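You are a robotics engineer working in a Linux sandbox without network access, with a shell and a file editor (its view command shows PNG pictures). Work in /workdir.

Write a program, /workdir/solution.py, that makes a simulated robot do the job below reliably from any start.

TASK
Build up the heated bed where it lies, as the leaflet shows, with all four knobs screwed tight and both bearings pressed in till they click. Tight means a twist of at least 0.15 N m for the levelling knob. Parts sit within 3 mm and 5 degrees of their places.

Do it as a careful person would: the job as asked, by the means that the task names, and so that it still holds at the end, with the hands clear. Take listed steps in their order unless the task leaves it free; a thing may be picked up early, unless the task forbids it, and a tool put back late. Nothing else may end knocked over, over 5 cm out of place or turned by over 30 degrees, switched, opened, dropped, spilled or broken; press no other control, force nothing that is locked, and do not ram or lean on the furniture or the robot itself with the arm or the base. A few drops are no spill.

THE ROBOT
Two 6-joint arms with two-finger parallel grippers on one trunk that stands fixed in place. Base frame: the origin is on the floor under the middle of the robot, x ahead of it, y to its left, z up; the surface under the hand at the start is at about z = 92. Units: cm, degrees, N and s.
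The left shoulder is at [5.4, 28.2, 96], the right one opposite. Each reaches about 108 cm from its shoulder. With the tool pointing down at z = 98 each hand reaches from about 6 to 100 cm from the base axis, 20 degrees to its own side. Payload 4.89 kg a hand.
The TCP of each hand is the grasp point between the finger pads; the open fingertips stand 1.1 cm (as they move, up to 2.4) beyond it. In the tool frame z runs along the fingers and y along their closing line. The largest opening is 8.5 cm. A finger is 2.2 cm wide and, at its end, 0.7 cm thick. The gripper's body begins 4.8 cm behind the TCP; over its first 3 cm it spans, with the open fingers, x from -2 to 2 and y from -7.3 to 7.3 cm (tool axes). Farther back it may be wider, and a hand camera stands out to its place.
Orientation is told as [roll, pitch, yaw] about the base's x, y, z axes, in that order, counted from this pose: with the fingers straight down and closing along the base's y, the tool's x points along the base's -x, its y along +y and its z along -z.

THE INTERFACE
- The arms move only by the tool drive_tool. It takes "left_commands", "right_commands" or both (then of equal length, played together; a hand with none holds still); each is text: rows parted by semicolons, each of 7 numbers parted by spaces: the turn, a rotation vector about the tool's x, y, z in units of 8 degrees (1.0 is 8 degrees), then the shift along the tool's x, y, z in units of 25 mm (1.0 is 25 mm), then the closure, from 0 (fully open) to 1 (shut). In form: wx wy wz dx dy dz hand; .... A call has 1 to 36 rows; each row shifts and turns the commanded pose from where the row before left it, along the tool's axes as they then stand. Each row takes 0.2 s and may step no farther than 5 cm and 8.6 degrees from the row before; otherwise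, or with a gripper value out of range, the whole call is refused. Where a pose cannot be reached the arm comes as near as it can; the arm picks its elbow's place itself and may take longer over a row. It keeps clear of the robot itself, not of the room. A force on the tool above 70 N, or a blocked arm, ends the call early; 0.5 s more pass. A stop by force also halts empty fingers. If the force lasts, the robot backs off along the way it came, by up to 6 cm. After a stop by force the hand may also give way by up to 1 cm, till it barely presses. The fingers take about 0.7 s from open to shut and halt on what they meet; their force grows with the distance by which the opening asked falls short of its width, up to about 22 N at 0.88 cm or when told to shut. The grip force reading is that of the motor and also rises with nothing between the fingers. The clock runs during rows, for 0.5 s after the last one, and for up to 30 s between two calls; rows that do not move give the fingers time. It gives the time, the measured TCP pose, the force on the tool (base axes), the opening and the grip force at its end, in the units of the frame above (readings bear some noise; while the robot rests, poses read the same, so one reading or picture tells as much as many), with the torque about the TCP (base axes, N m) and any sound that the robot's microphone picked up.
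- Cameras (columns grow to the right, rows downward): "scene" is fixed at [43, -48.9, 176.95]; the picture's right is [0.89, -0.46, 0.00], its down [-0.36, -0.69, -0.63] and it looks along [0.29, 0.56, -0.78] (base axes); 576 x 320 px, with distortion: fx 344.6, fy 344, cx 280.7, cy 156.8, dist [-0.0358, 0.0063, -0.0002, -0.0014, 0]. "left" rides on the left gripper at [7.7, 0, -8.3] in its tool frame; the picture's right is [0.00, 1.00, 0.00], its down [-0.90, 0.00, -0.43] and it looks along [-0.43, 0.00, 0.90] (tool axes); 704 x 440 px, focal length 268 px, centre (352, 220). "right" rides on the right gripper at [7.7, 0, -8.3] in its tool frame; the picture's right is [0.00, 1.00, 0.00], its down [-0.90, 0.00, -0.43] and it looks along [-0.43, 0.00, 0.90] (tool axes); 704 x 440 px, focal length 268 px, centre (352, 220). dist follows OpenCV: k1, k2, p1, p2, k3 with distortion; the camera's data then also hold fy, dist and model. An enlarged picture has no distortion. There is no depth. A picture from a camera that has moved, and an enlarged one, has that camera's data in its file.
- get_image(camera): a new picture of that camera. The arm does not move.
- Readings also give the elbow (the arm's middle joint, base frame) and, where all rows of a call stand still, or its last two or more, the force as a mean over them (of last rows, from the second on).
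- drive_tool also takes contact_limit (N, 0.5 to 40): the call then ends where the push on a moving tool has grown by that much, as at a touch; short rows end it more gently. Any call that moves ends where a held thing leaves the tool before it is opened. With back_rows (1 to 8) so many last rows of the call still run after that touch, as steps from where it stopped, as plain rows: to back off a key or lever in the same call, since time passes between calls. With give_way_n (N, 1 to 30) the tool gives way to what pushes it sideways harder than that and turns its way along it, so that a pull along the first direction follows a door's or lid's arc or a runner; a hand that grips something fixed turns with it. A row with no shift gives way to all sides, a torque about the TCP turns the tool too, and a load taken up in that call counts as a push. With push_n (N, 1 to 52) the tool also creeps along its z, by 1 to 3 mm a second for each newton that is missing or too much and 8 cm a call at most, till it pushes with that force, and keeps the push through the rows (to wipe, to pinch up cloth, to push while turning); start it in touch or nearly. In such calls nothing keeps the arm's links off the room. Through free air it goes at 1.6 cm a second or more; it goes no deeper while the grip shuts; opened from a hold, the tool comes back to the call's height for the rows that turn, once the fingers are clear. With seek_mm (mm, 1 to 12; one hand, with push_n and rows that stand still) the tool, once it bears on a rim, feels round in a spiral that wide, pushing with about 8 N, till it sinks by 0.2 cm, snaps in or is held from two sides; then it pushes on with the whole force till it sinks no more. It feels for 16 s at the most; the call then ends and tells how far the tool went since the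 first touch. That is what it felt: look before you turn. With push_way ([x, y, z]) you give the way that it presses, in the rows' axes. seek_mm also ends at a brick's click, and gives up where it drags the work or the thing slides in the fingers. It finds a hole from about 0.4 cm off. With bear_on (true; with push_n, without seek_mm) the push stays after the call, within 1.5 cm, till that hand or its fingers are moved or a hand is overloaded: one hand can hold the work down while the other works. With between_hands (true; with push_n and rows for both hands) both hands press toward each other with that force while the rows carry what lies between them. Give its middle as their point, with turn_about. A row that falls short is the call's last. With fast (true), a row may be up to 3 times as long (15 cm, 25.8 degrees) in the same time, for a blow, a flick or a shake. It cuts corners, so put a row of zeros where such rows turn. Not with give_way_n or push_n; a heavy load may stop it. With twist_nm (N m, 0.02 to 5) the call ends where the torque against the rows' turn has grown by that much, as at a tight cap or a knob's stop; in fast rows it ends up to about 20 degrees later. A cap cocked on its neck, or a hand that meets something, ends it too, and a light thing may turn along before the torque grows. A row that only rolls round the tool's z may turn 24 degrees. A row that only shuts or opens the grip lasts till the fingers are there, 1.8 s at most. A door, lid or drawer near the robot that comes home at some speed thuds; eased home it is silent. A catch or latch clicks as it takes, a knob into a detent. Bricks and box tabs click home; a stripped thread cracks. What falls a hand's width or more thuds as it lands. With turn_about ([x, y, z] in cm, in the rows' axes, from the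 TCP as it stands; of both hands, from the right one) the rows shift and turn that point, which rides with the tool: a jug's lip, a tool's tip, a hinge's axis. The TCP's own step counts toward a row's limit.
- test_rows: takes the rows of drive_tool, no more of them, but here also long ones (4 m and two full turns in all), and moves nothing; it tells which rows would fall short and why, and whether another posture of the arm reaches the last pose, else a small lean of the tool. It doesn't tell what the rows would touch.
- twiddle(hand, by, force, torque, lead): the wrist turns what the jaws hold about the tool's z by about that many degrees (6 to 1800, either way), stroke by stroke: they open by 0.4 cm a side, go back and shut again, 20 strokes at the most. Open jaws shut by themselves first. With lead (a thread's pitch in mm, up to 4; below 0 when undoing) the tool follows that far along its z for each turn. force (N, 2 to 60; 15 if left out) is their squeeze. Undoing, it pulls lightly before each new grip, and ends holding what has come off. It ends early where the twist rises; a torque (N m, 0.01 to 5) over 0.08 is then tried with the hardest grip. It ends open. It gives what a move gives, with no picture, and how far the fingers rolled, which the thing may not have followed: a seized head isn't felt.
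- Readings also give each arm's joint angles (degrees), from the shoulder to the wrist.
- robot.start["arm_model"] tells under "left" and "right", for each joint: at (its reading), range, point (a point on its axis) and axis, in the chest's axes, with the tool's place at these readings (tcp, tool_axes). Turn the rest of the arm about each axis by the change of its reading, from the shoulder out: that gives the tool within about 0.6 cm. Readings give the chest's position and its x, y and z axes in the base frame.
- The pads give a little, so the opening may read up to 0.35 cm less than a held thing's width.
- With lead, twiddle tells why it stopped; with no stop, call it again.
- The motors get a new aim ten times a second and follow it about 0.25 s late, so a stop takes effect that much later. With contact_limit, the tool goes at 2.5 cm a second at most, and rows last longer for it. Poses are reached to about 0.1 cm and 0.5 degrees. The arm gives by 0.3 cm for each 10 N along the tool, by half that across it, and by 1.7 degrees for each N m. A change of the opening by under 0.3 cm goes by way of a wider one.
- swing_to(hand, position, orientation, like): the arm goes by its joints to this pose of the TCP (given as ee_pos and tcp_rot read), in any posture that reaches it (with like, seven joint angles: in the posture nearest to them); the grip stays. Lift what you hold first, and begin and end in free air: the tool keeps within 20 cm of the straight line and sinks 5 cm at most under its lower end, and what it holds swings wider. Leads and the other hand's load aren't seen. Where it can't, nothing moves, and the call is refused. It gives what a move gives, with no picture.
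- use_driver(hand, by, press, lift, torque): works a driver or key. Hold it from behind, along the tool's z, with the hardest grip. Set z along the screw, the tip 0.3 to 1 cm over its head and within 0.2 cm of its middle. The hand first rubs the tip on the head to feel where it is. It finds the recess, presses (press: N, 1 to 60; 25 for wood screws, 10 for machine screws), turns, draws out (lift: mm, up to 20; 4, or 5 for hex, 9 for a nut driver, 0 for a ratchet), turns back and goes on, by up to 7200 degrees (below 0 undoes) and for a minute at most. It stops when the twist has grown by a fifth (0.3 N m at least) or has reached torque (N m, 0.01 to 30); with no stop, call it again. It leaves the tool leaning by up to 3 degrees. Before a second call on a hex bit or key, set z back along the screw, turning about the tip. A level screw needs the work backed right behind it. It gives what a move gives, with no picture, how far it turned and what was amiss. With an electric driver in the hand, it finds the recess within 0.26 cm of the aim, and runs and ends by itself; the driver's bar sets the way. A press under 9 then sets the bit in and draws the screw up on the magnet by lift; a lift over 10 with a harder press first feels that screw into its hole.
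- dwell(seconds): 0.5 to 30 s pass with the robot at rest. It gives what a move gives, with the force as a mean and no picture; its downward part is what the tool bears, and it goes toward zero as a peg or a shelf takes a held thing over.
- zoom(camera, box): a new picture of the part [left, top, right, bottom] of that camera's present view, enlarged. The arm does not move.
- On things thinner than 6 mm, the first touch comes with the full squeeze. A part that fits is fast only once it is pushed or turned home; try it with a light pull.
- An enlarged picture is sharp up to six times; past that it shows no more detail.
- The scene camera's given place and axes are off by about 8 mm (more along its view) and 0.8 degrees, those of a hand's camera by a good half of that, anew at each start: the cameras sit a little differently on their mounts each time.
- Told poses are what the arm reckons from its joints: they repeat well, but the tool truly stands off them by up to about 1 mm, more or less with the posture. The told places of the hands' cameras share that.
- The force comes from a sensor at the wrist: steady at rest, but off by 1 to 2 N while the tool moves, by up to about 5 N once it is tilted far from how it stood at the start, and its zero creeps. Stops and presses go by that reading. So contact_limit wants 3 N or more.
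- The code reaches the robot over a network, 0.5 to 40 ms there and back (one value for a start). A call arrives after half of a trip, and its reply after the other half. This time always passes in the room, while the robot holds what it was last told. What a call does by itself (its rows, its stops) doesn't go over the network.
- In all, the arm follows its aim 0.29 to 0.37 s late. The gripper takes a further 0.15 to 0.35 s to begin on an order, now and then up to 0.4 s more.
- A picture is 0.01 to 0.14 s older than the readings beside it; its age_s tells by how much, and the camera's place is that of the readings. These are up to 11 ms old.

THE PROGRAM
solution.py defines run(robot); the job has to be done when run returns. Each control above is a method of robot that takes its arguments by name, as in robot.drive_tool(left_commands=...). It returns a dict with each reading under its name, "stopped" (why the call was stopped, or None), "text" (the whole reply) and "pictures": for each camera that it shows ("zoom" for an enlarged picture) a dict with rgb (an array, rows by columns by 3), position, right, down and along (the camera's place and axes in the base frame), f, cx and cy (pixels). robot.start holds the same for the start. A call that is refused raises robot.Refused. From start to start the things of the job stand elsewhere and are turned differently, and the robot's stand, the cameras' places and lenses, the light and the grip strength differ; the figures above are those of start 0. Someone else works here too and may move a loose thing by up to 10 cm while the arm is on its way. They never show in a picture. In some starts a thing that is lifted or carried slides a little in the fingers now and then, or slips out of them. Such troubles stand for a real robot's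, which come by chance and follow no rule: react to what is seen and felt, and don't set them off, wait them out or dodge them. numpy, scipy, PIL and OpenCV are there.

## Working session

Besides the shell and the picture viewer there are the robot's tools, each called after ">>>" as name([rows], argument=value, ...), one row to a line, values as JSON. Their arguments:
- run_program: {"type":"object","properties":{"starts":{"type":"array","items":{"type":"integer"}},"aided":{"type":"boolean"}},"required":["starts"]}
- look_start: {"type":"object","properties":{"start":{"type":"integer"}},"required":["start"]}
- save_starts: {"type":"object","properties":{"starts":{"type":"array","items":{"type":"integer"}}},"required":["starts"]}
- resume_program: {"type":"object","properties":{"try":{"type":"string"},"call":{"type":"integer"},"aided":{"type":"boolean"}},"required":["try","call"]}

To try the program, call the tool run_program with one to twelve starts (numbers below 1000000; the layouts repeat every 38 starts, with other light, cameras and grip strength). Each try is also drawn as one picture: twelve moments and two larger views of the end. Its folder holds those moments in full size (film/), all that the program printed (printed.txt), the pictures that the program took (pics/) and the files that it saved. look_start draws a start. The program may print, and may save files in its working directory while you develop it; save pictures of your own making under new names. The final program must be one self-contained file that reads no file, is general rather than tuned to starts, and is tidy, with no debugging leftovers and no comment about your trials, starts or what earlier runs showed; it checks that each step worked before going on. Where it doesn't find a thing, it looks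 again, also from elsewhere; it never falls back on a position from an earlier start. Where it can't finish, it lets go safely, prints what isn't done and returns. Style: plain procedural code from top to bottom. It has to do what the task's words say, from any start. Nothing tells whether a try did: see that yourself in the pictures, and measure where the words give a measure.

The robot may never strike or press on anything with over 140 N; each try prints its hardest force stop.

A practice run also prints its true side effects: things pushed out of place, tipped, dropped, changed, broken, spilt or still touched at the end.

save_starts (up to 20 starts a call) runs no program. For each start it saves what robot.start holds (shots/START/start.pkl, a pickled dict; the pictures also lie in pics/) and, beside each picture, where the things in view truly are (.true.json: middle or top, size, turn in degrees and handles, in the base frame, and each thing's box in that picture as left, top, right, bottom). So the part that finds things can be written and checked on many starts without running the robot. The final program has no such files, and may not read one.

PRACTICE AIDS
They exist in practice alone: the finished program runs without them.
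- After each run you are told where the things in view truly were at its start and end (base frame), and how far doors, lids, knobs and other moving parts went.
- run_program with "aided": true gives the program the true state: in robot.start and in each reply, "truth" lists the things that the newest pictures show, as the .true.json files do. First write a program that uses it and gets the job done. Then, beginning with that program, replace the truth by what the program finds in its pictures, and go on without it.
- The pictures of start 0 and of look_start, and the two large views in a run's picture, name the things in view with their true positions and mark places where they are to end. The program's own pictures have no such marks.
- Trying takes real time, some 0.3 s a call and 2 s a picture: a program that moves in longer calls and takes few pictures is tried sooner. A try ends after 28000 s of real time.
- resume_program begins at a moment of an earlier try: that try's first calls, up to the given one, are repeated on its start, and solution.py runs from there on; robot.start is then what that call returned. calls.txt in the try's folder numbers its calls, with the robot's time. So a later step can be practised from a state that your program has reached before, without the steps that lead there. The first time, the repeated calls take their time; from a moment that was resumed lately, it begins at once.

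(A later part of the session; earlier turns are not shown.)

View /workdir/tmp_a.png

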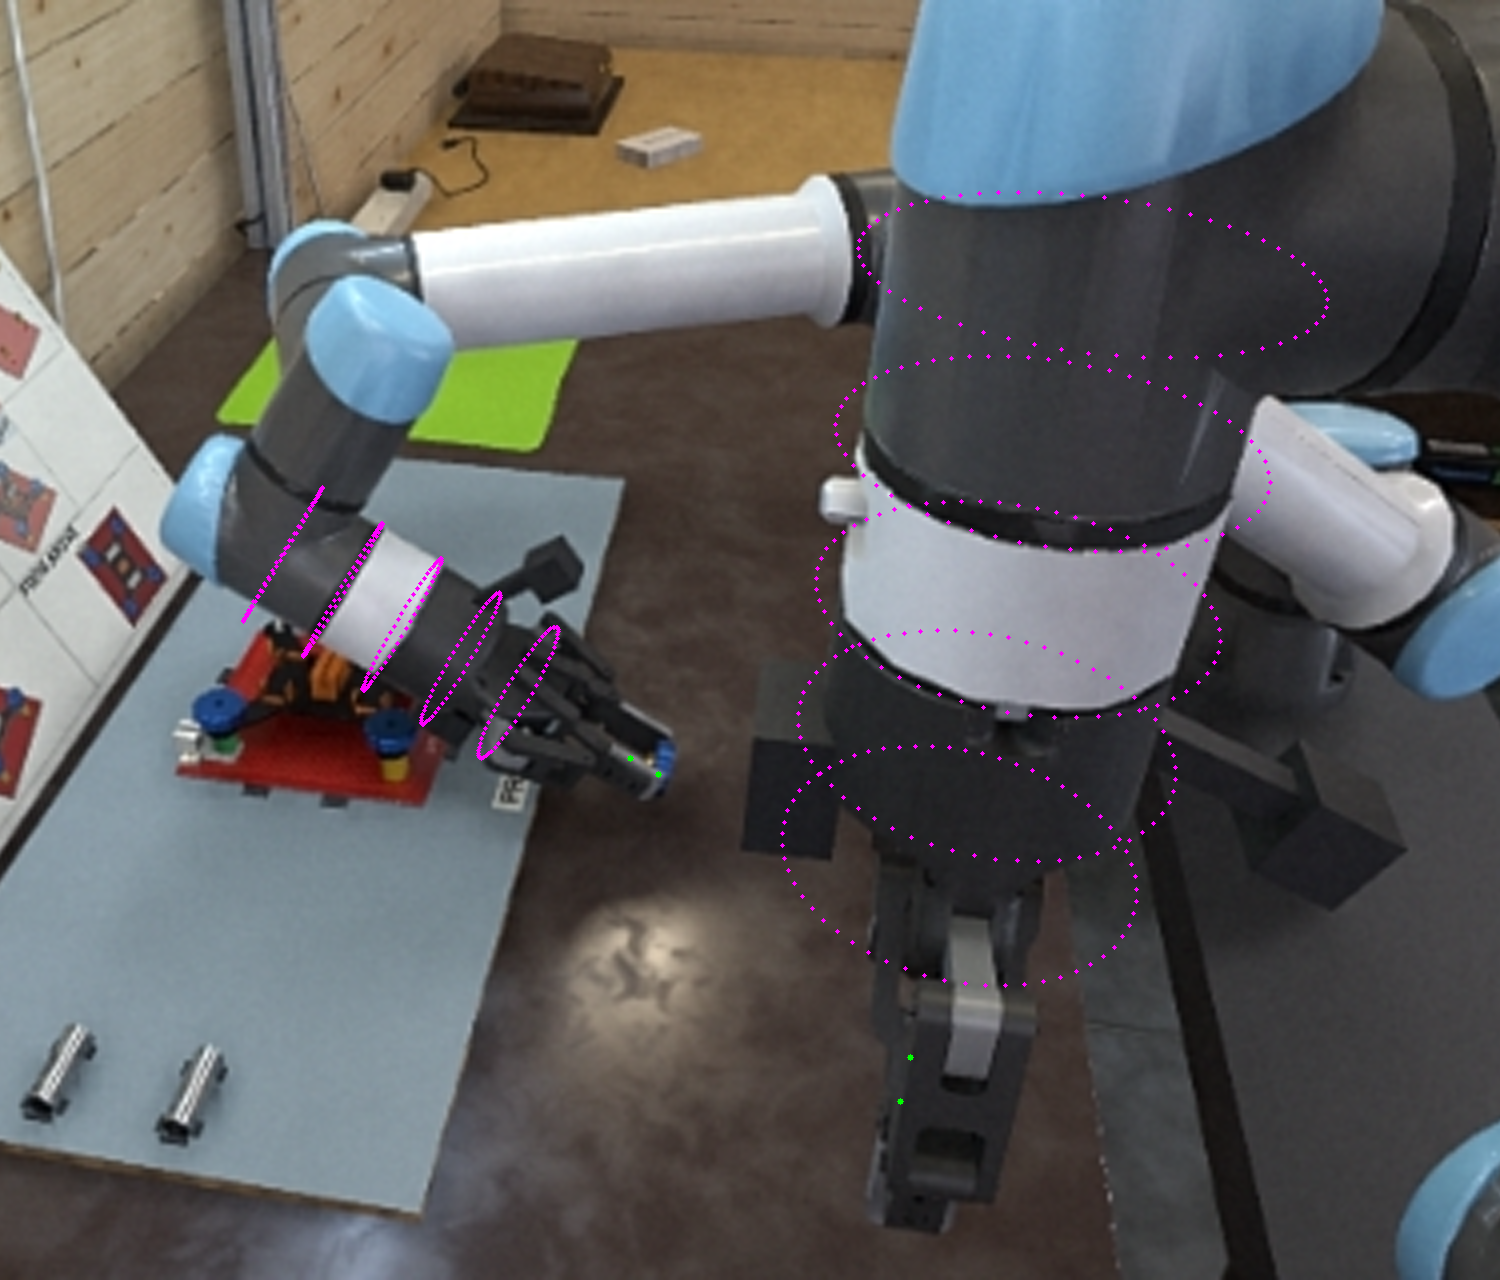

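```bash
cd /workdir; ls dev; wc -l dev/p*.py; cat dev/build.py; cat dev/p4_plan.py
```

```text
ba0.py
base.py
build.py
c0.npy
collect.py
data.py
dbg.py
env.py
held.py
lay.py
mk_pale.py
mlog.py
mont.py
mounts.pkl
p1_motion.py
p2_shapes.py
p3_vision.py
p4_plan.py
p5_act.py
p6_main.py
pale_cases.pkl
rec.py
rect.py
show.py
sub.py
t_bed.py
t_bedview.py
t_cal.py
t_fit.py
t_held.py
t_ident.py
t_leaf.py
t_leaf2.py
t_mc.py
t_pale.py
t_pl.py
t_plan.py
t_refit.py
t_spots.py
t_spots2.py
t_why.py
whole.py
x_drop.py
x_drop2.py
x_tight.py
  194 dev/p1_motion.py
   72 dev/p2_shapes.py
  453 dev/p3_vision.py
  230 dev/p4_plan.py
  602 dev/p5_act.py
  118 dev/p6_main.py
 1669 total
import glob,sys
s=''.join(open(f).read() for f in sorted(glob.glob('/workdir/dev/p[0-9]_*.py')))
if 'final' in sys.argv:
    s=''.join(l for l in s.splitlines(True) if not l.rstrip().endswith('#dbg'))
else:
    s+=open('/workdir/dev/dbg.py').read()
    for f in sys.argv[1:]: s+=open(f).read()
compile(s,'solution.py','exec'); open('/workdir/solution.py','w').write(s); print(len(s.splitlines()),'lines')


# ---------------------------------------------------------------- room for the gripper

MAP_CORNER, MAP_SIZE = np.array([10.0, -100.0]), np.array([600, 1000])


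def cells(points):
    return np.clip(np.round((points[..., :2] - MAP_CORNER) * 5).astype(np.int32), 0, MAP_SIZE - 1)


def height_map(without=None, widen=0.2):
    """How high things stand over the table, at 5 cells a cm, each widened by so much."""
    low = -BED_THICK - BOARD_THICK
    fixed = [box(*(np.outer(BOARD_HALF, (-1, 1))), (low, -BED_THICK)), box((-8.8, 8.8), (-8.8, 8.8), (0,))]
    pieces = [placed(now.bed, piece) for piece in fixed + BED_FITTINGS]
    edges = np.array([[now.leaflet["left"] + 0.7], [now.leaflet["right"] - 0.7]])
    pieces += [on_leaflet(edges, up + np.array([0, 0.5])).reshape(-1, 3) for up in np.arange(-1, 28, 0.5)]
    mating = CLIPS if without and without.part is BEARING else []
    pieces += [placed(thing.pose, piece) for thing in known_things(without)
               for piece in thing.part.pieces + thing.part.plain if not any(piece is clip for clip in mating)]
    heights = np.full(MAP_SIZE[::-1], now.bed[0][2] + low, np.float32)
    for corners in sorted(pieces, key=lambda corners: corners[:, 2].max()):
        cv2.fillConvexPoly(heights, cv2.convexHull(cells(corners)), float(corners[:, 2].max()))
    return cv2.dilate(heights, disc(2 * widen + 0.1))


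def over(heights, points):
    """By how much the points clear the map."""
    u, v = cells(points).T
    return np.min(points[:, 2] - heights[v, u])


def half_gripper(width):
    """A finger, its rib, its links, the body, the wrist and the camera: their spans in the tool's frame,
    and a fitting distance between points that fill them."""
    tip, gap = tip_length(width), width / 2
    return [((-1.1, 1.1), (gap, gap + 0.75), (tip - 3.4, tip), 0.45),
            ((-0.8, 0.8), (gap + 0.75, gap + 1.6), (tip - 3.4, tip - 0.6), 0.55),
            ((-2, 2), (gap, gap + 3.2), (-4.8, tip - 3.4), 1.1),
            ((-2, 2), (0.5, 7.3), (-7.8, -4.8), 1.5),
            ((-4.5, 4.5), (1, 4.5), (-24, -7.8), 3),
            ((4.5, 11), (1, 3), (-13, -7), 2)]


@functools.lru_cache(maxsize=None)
def gripper(width):
    """Points that fill the gripper at this opening, in the tool's frame."""
    points = np.vstack([box(*(np.linspace(a, b, int(np.ceil((b - a) / step)) + 1) for a, b in spans))
                        for *spans, step in half_gripper(width)])
    return np.vstack([points, points * (1, -1, 1)])


def fingers(tool, width):
    """The fingers and their links as solids."""
    return [placed(tool, box(*spans) * (1, side, 1)) for *spans, _ in half_gripper(width)[:3] for side in (1, -1)]


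def strain(hand, pose, rise, widths, heights, room=0.15):
    """How awkward it is to stand at this pose and rise from it, with these openings; inf if it can't be."""
    arm = posture(hand, pose)
    spare = min(arm.spare, posture(hand, shifted(pose, rise * UP)).spare)
    if spare < 0.5 or abs(arm.roll) > 166 or over(heights, arm.wrist[None]) < 9:
        return np.inf
    if any(over(heights, placed(pose, gripper(width))) < room for width in widths):
        return np.inf
    return (arm.roll / 100) ** 2 + 0.4 * max(0, 3 - spare)


# ---------------------------------------------------------------- choosing a grip

WIDE_OPEN, JUST_OPEN = 1.4, 0.9  # added to a part's width: to take it, and to let it go or take it from a tight place


def grips(thing, tilts, offsets):
    """Ways to hold the thing, easiest first: (cost, tool pose in the thing's frame, width)."""
    found = []
    R = thing.pose[1]
    for rank, (line, middle, width, depth) in enumerate(thing.part.holds):
        lines = [line, -line] if line is not None else [turn(UP, a) @ LEFT for a in range(0, 360, 15)]
        for closing in (R @ line for line in lines):
            if abs(closing[2]) > (0.05 if line is None else 0.45):
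                continue
            across = unit(np.cross(UP, closing))
            straight = np.stack([across, closing, np.cross(across, closing)], axis=1)
            for tilt, offset, less in itertools.product(tilts, offsets, np.arange(0, depth + 0.16, 0.1)):
                axes = R.T @ straight @ turn(LEFT, -tilt)
                at = middle + axes @ (offset, 0, depth - less - tip_length(width))
                cost = 4 * rank + (tilt / 15) ** 2 / 2 + abs(tilt) / 20 + 3 * less + 1.5 * abs(offset)
                found.append((cost, (at, axes), width))
    return sorted(found, key=lambda grip: grip[0])


def best_plan(thing, candidates, targets, wider=WIDE_OPEN):
    """The easiest way for one hand to take the thing to one of the targets, or None.
    For a grip, targets gives (cost, the thing's pose there, rise over it), easiest first."""
    heights = height_map(without=thing)
    floor = placed(thing.pose, thing.part.points)[:, 2].min() + thing.part.floor
    best = Record(cost=np.inf)
    for cost, grip, width in candidates:
        if cost >= best.cost:
            break
        pick = compose(thing.pose, grip)
        if placed(pick, gripper(width))[:, 2].min() < floor:
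            continue
        for hand in HANDS:
            so_far = cost + strain(hand, pick, 2, (width + wider, width), heights)
            for more, pose, rise in targets(grip) if so_far < best.cost else ():
                if so_far + more >= best.cost:
                    break
                place = compose(pose, grip)
                total = so_far + more + strain(hand, place, rise, (width + JUST_OPEN, width), heights)
                if thing.part is KNOB and total < best.cost:
                    total += strain(hand, spun(place, pose[0], -FIRST_TURN), 0, (width + JUST_OPEN,), heights) / 4
                if total < best.cost:
                    best = Record(cost=total, hand=hand, grip=grip, width=width, wider=wider, pose=pose)
    return best if best.cost < np.inf else None


def hover_height(part, seat):
    """How far over its seat a part is held for a last look."""
    if part is BEARING:
        return 2.0
    return now.bed[0][2] + STUD_HEIGHT + 1.0 - seat[0][2]


def plan_to_seat(thing, seats):
    step = {BRACKET: 360, PLATE: 180, BEARING: 180}.get(thing.part, 15)
    targets = [(0, spun(seat, seat[0], yaw), hover_height(thing.part, seat))
               for seat in seats for yaw in range(0, 360, step)]
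    return best_plan(thing, grips(thing, (0, 10, 15, 20, 25, 30, -10, -20), (0,)), lambda grip: targets)


def free_spot(thing):
    """A level place in front of the board, with room around it, that both arms reach with ease."""
    radius = np.ptp(thing.part.points[:, 0]) * 0.7 + 3
    highest = height_map(without=thing, widen=radius)
    table = now.bed[0][2] - BED_THICK - BOARD_THICK
    places = [np.array([now.bed[0][0] - BOARD_HALF[0] - radius - back, y, table])
              for back in (2, 6, 10) for y in range(-24, 25, 3)]
    places = [place for place in places if over(highest, place[None]) > -0.01]
    if not places:
        raise Trouble("no free place on the table")
    return min(places, key=lambda place: abs(place[1]) - place[0] + 0.1 * np.linalg.norm(place - thing.pose[0]))


def set_down_targets(thing, spot, grip):
    """Poses at the spot in which the held thing is upright, or so nearly that it falls upright.
    Failing that, one that lies on its side or head goes on its side, where it is easier to take."""
    part = thing.part
    up = grip[1].T @ UP
    if part in SPACERS and up[2] > 0:
        up = -up
    upright = np.degrees(np.arctan2(-up[0], -up[2])) if abs(up[1]) < 0.5 else 99
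    found = []
    for quarter, spare in itertools.product((0, 1), (0, 10, 20, 30) if part is BRACKET else (0, 10, 18)):
        tilt = upright - np.sign(upright) * (90 * quarter + spare)
        if -62 < tilt < 36 and spare <= abs(upright) and (lean(thing.pose) > 60 or not quarter):
            for yaw in range(0, 360, 30):
                R = tool_axes(yaw, tilt) @ grip[1].T
                at = spot - R @ part.middle
                at[2] = spot[2] - (part.points @ R[2]).min()
                askew = abs(heading(R[:, 0])) / 40 if part is BRACKET else 0
                found.append(((tilt / 15) ** 2 / 4 + spare / 4 + 20 * quarter + askew, (at, R), 3))
    return sorted(found, key=lambda target: target[0])


def plan_to_table(thing):
    """The easiest way to take a thing that lies badly and set it down in the open, or None."""
    tilts = range(-60 if lean(thing.pose) > 8 else -35, 36, 5)
    targets = functools.partial(set_down_targets, thing, free_spot(thing))
    for wider, steps in ((WIDE_OPEN, 3), (JUST_OPEN, 4 if thing.part is BEARING else 3)):
        plan = best_plan(thing, grips(thing, tilts, 0.3 * np.arange(-steps, steps + 1)), targets, wider)
        if plan:
            return plan
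    return None


DRAG = 5.0


def plan_drag(thing):
    """Where shut fingers can bear on top of a thing that is hemmed in, and the way to drag it clear; or None."""
    heights, middle = height_map(without=thing), placed(thing.pose, thing.part.middle)
    crowding = cv2.GaussianBlur(np.clip(heights - now.bed[0][2], 0, 3), (0, 0), 15)
    points = placed(thing.pose, thing.part.points)
    tops = points[points[:, 2] > points[:, 2].max() - 0.1]
    stances = ((0, 0), (0, 0.4), (0, 0.75), (15, 0), (30, 0), (45, 0))  # the tilt, and how far out the tips stand
    best = Record(cost=np.inf)
    for way, share in itertools.product(ring(1, 0, 17)[:-1], (0.75, 1, 0.4, 0)):
        touch = share * tops[np.argmax(tops @ way)] + (1 - share) * tops.mean(axis=0)
        askew = 1 - unit((touch - middle) * (1, 1, 0) + 0.3 * way) @ way
        crowded = crowding[tuple(cells(middle + DRAG * way)[::-1])]
        for hand, (tilt, out), yaw in itertools.product(HANDS, stances, range(0, 360, 30)):
            axes = tool_axes(yaw, tilt)
            pose = touch + out * way - axes @ (1.1 * (tilt > 0), 0, tip_length(0)), axes
            cost = 6 * crowded + 3 * askew + tilt / 15 + 3 * out + abs(share - 0.75)
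            if cost < best.cost:
                cost += max(strain(hand, shifted(pose, far * way), 3, (0,), heights) for far in (0, 1.5, 3, DRAG))
            if cost < best.cost:
                best = Record(cost=cost, hand=hand, pose=pose, way=way)
    return best if best.cost < np.inf else None


FIRST_TURN = 50
KNOB_OPEN, KNOB_HOLD = 4.3, 2.9


def knob_grip(foot, yaw, tilt):
    _, middle, width, depth = KNOB.holds[0]
    axes = tool_axes(yaw, tilt)
    return foot + middle + axes[:, 2] * (depth - tilt / 150 - tip_length(width)), axes


def plan_strokes(knob):
    """The hand, tilt and span of yaw for the longest strokes that turn this knob."""
    heights, foot = height_map(without=knob), knob.pose[0]
    plans = []
    for hand, tilt in itertools.product(HANDS, (0, 20, 30)):
        ahead = heading(foot - now.arm[hand].base)
        yaws = ahead + np.arange(-180, 181, 6)
        fine = [strain(hand, knob_grip(foot, yaw, tilt), 0, (KNOB_OPEN, 3.3), heights, 0.08) < np.inf for yaw in yaws]
        for usable, run in itertools.groupby(range(len(yaws)), fine.__getitem__):
            run = yaws[list(run)]
            if usable:
                spare = posture(hand, knob_grip(foot, run.mean(), tilt)).spare
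                plans.append((np.ptp(run) - tilt + min(spare, 8), Record(hand=hand, tilt=tilt, first=run[-1], last=run[0])))
    if not plans or max(plan[0] for plan in plans) < 10:
        raise Trouble("no hand can turn the knob")
    return max(plans, key=lambda plan: plan[0])[1]
```

```bash
cd /workdir; cat dev/p1_motion.py dev/p2_shapes.py
```

```text
"""Builds up the print bed unit: bracket, spacers, carriage plate, knobs, bearings."""
import functools
import itertools

import cv2
import numpy as np
from scipy.ndimage import gaussian_filter1d, maximum_filter1d
from scipy.spatial.transform import Rotation

HANDS = ("left", "right")
SIDE = {"left": 1, "right": -1}
AHEAD, LEFT, UP = np.eye(3)
ORIGIN = (np.zeros(3), np.eye(3))
TOOL_DOWN = np.diag([-1.0, 1.0, -1.0])
TABLE_Z = 92.0


class Record:
    """A bundle of named values."""

    def __init__(self, **values):
        vars(self).update(values)


class Trouble(Exception):
    """A step did not work out."""


# What the program knows at present. A pose is a pair (position, rotation matrix).
now = Record()


# ---------------------------------------------------------------- poses

def unit(v):
    return v / np.linalg.norm(v, axis=-1, keepdims=True)


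def turn(axis, degrees):
    return cv2.Rodrigues(np.asarray(axis, float) * np.radians(degrees))[0]


def turn_vector(R):
    """The rotation vector of a matrix, in degrees."""
    return Rotation.from_matrix(R).as_rotvec(degrees=True)


def lean_vector(up):
    """The shortest rotation (degrees) that takes the vertical to this direction."""
    axis = np.cross(UP, up)
    size = np.linalg.norm(axis)
    if size < 1e-9:
        return np.array([0.0 if up[2] > 0 else 180.0, 0.0, 0.0])
    return axis / size * np.degrees(np.arctan2(size, up[2]))


def heading(v):
    return np.degrees(np.arctan2(v[1], v[0]))


def wrap(degrees):
    return (degrees + 180) % 360 - 180


def tool_axes(yaw, tilt):
    """Fingers down, then tilted about their closing line so that they point toward yaw."""
    return turn(UP, yaw) @ turn(LEFT, -tilt) @ TOOL_DOWN


def compose(a, b):
    return a[0] + a[1] @ b[0], a[1] @ b[1]


def inverse(a):
    return -a[1].T @ a[0], a[1].T


def shifted(pose, by):
    return pose[0] + by, pose[1]


def spun(pose, point, degrees):
    """The pose, turned about the vertical through this point."""
    R = turn(UP, degrees)
    return point + R @ (pose[0] - point), R @ pose[1]


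def lean(pose):
    return np.linalg.norm(lean_vector(pose[1][:, 2]))


def placed(pose, points):
    return pose[0] + points @ pose[1].T


# ---------------------------------------------------------------- arms

def read_arm(start, hand):
    """The arm's main lengths, from its joint model."""
    model = start["arm_model"][hand]
    point = np.array(model["point"])
    side = np.array(model["axis"][1])
    upper, fore = (np.linalg.norm(np.cross(point[b] - point[a], side)) for a, b in ((1, 3), (3, 4)))
    wrist = point[6] - point[5]
    tool_z = np.array(model["tool_axes"][2])
    return Record(
        base=point[0] + start["chest position"], length=upper + fore,
        offset=(point[5] - point[0]) @ side, wrist=np.linalg.norm(np.cross(wrist, tool_z)),
        tool=(model["tcp"] - point[5]) @ tool_z)


def posture(hand, pose):
    """For a tool pose: cm of reach to spare, the arm's heading, the wrist's roll and its first joint's place."""
    arm, (p, R) = now.arm[hand], pose
    v = p - arm.tool * R[:, 2] - arm.base
    angle = np.arctan2(v[1], v[0]) - np.arcsin(np.clip(arm.offset / np.hypot(v[0], v[1]), -1, 1))
    side = np.array([-np.sin(angle), np.cos(angle), 0.0])
    out = unit(np.cross(R[:, 2], side))
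    return Record(
        spare=arm.length - np.linalg.norm(v - arm.wrist * out - arm.offset * side), heading=np.degrees(angle),
        roll=np.degrees(np.arctan2(-R[:, 1] @ out, -R[:, 0] @ out)), wrist=arm.base + v - arm.wrist * out)


def within_reach(hand, pose, spare=0.5):
    """The pose, drawn level toward the shoulder as far as the arm needs."""
    inward = unit((now.arm[hand].base - pose[0]) * [1, 1, 0])
    for _ in range(12):
        short = spare - posture(hand, pose).spare
        if short < 0.02:
            break
        pose = shifted(pose, inward * short)
    return pose


def tool_pose(hand):
    R = Rotation.from_euler("xyz", now.reading[hand + "_tcp_rot"], degrees=True).as_matrix()
    return np.array(now.reading[hand + "_ee_pos"]), R @ TOOL_DOWN


def opening(hand):
    return now.reading[hand + "_opening"]


def tip_length(width):
    """How far the fingertips stand beyond the TCP at this opening."""
    return np.sqrt(5.715 ** 2 - (width / 2 - 0.52) ** 2) - 3.25


def path(hand, goal, step):
    """Poses from the present aim to the goal, by a way that spares the wrist's limit."""
    ends = []
    for p, R in (now.aim[hand], goal):
        lean = lean_vector(-R[:, 2])
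        arm_heading = posture(hand, (p, R)).heading
        yaw = heading((turn(lean, -1) @ R @ TOOL_DOWN)[:, 0])
        ends.append(np.r_[p, lean, arm_heading + wrap(yaw - arm_heading)])
    change = ends[1] - ends[0]
    count = max(1, int(np.ceil(max(np.linalg.norm(change[:3]) / step, np.linalg.norm(change[3:]) / 7.5))))
    poses = []
    for k in range(1, count):
        e = ends[0] + change * k / count
        poses.append(within_reach(hand, (e[:3], turn(e[3:6], 1) @ turn(UP, e[6]) @ TOOL_DOWN), 0.2))
    return poses + [goal]


def drive(hand, poses, width=None, most_turn=8.5, **options):
    """Runs the tool through the poses with this opening; returns why it stopped, or None."""
    if width is not None:
        now.closure[hand] = float(np.clip(1 - width / 8.5, 0, 1))
    rows = []
    last = now.aim[hand]
    for pose in poses:
        shift, R = compose(inverse(last), pose)
        spin = turn_vector(R)
        count = max(1, int(np.ceil(max(np.linalg.norm(shift) / 4.9, np.linalg.norm(spin) / most_turn))))
        for k in range(count):
            row = np.r_[spin / count / 8, turn(spin, -k / count) @ shift / count / 2.5, now.closure[hand]]
            rows.append(" ".join(f"{v:.5f}" for v in row))
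        last = pose
    for first in range(0, len(rows), 36):
        reply = now.robot.drive_tool(**{hand + "_commands": "; ".join(rows[first:first + 36])}, **options)
        now.reading = reply
        now.sounds += str(reply.get("heard", ""))
        why = reply["stopped"] or ("out of reach" if "out of reach" in reply["text"] else None)
        if why and "as much as was asked" not in why: note("   stop:", why[:120])  #dbg
        if why or "push_n" in options:
            now.aim[hand] = tool_pose(hand)
            return why
    now.aim[hand] = last
    return None


def hold_still(hand, rows=1, width=None, **options):
    return drive(hand, [now.aim[hand]] * rows, width, **options)


# ---------------------------------------------------------------- the kit (cm)

def box(xs, ys, zs):
    return np.array(list(itertools.product(xs, ys, zs)), float)


def ring(radius, z, count=32):
    angle = np.linspace(0, 2 * np.pi, count, endpoint=False)
    return np.c_[radius * np.cos(angle), radius * np.sin(angle), np.full(count, z)]


def drum(radius, low, high, bevel=0.0):
    levels = ((radius - bevel, low), (radius, low + bevel), (radius, high - bevel), (radius - bevel, high))
    return np.vstack([ring(*level) for level in levels[1:3] + (levels[::3] if bevel else ())])


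def kind(name, count, pieces, colour=None, shine=None, plain=(), holes=(), holds=(), floor=0.2, rough=0.02):
    """A kind of part, made of convex pieces.

    colour: the middle of its hues, their spread (degrees) and its least saturation.
    shine: for a pale part, its least brightness against its surroundings and its least contrast.
    plain: further pieces, whose outline doesn't show well.
    holes: each as (middle, way out, radius).
    holds: best first, each as (closing line or None for any level one, middle, width, the tips' depth).
    floor: how far the fingertips stay over its foot. rough: how far its outline strays from the pieces'.
    """
    points = np.vstack(pieces + list(plain))
    return Record(
        name=name, count=count, pieces=pieces, colour=colour, shine=shine, plain=list(plain), holes=holes,
        holds=holds, floor=floor, rough=rough, points=points, middle=(points.min(0) + points.max(0)) / 2)


def spacer(name, count, height, colour):
    return kind(name, count, [drum(0.8, 0, height, 0.035)], colour,
                holes=[(height * UP, UP, 0.31), (0 * UP, -UP, 0.31)],
                holds=[(None, height / 2 * UP, 1.6, height / 2 - 0.4), (UP, height / 2 * UP, height, 0.4)])


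SIGNS = list(itertools.product((1, -1), (1, -1)))
STUDS = [np.array([5.5 * sx, 5.5 * sy, 0]) for sx, sy in SIGNS]
STUD_HEIGHT = 3.0
BED_THICK, BOARD_THICK, PLATE_THICK = 0.3, 0.9, 0.3
BOARD_HALF = np.array([14.5, 35.0])
PLATE_SEAT, SEAT_X = 1.8 * UP, 3.1
TERMINALS = [box((6.75, 7.95), (5.5 + s * 0.85, 5.5 + s * 1.67), (0, 0.55)) for s in (1, -1)]
BED_FITTINGS = TERMINALS + [drum(0.25, 0, STUD_HEIGHT) + stud for stud in STUDS]
CLIPS = [box((sx * SEAT_X + d - 0.15, sx * SEAT_X + d + 0.15), (sy * 1.3, sy * 2.1), (0.3, 1.3))
         for sx, sy in SIGNS for d in (-0.94, 0.94)]
END_STOPS = [box((sx * SEAT_X - 0.65, sx * SEAT_X + 0.65), (sy * 2.3, sy * 2.6), (0.3, 0.65)) for sx, sy in SIGNS]
PLATE_ARMS = [np.vstack([drum(1.05, 0, 0.3) + stud, drum(1.1, 0, 0.3) + stud * 0.55]) for stud in STUDS]

BED = kind("heated bed", 1, [box((-8, 8), (-8, 8), (0,))], (0, 20, 0.25))
BRACKET = kind("cable bracket", 1,
               [box((-0.8, 3.1), (-0.8, 0.8), (0, 0.4)), box((1.6, 3.1), (-0.8, 0.8), (0, 1.6))], shine=(1.1, 0.06),
               holes=[(0.4 * UP, UP, 0.3), (0 * UP, -UP, 0.3)],
               holds=[(LEFT, np.array([2.35, 0, 1.25]), 1.6, 0.5), (AHEAD, np.array([1.15, 0, 0.2]), 3.9, 0.5)])
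SHORT_SPACER = spacer("short spacer", 1, 1.4, (137, 30, 0.36))
LONG_SPACER = spacer("long spacer", 3, 1.8, (49, 14, 0.5))
PLATE = kind("carriage plate", 1, [box((-0.8, 0.8), (-1.6, 1.6), (0.3, 2.1))] + CLIPS + END_STOPS, (26, 12, 0.52),
             holds=[(LEFT, 1.2 * UP, 3.2, 0.6)], plain=[box((-4.4, 4.4), (-3.2, 3.2), (0, 0.3))] + PLATE_ARMS,
             floor=0.55)
KNOB = kind("levelling knob", 4, [drum(1.62, 0.4, 1.4, 0.05), drum(0.6, 0, 0.5)], (213, 22, 0.44),
            holes=[(1.4 * UP, UP, 0.26), (0 * UP, -UP, 0.26)], holds=[(None, 0.9 * UP, 3.3, 0.4)], rough=0.05)
BRASS = (42, 20, 0.35)
BEARING = kind("linear bearing", 2, [drum(0.75, -2.25, 2.25)[:, [0, 2, 1]] + 0.75 * UP], shine=(0.8, 0.11),
               holes=[(0.75 * UP + 2.25 * way, way, 0.62) for way in (LEFT, -LEFT)],
               holds=[(LEFT, 0.8 * UP, 4.5, 0.25)] + [(AHEAD, 0.75 * UP + y * LEFT, 1.5, 0.25) for y in (0, 1.4, -1.4)],
               floor=0.45)
SPACERS = (SHORT_SPACER, LONG_SPACER)
PARTS = (BRACKET, SHORT_SPACER, LONG_SPACER, PLATE, KNOB, BEARING)
```

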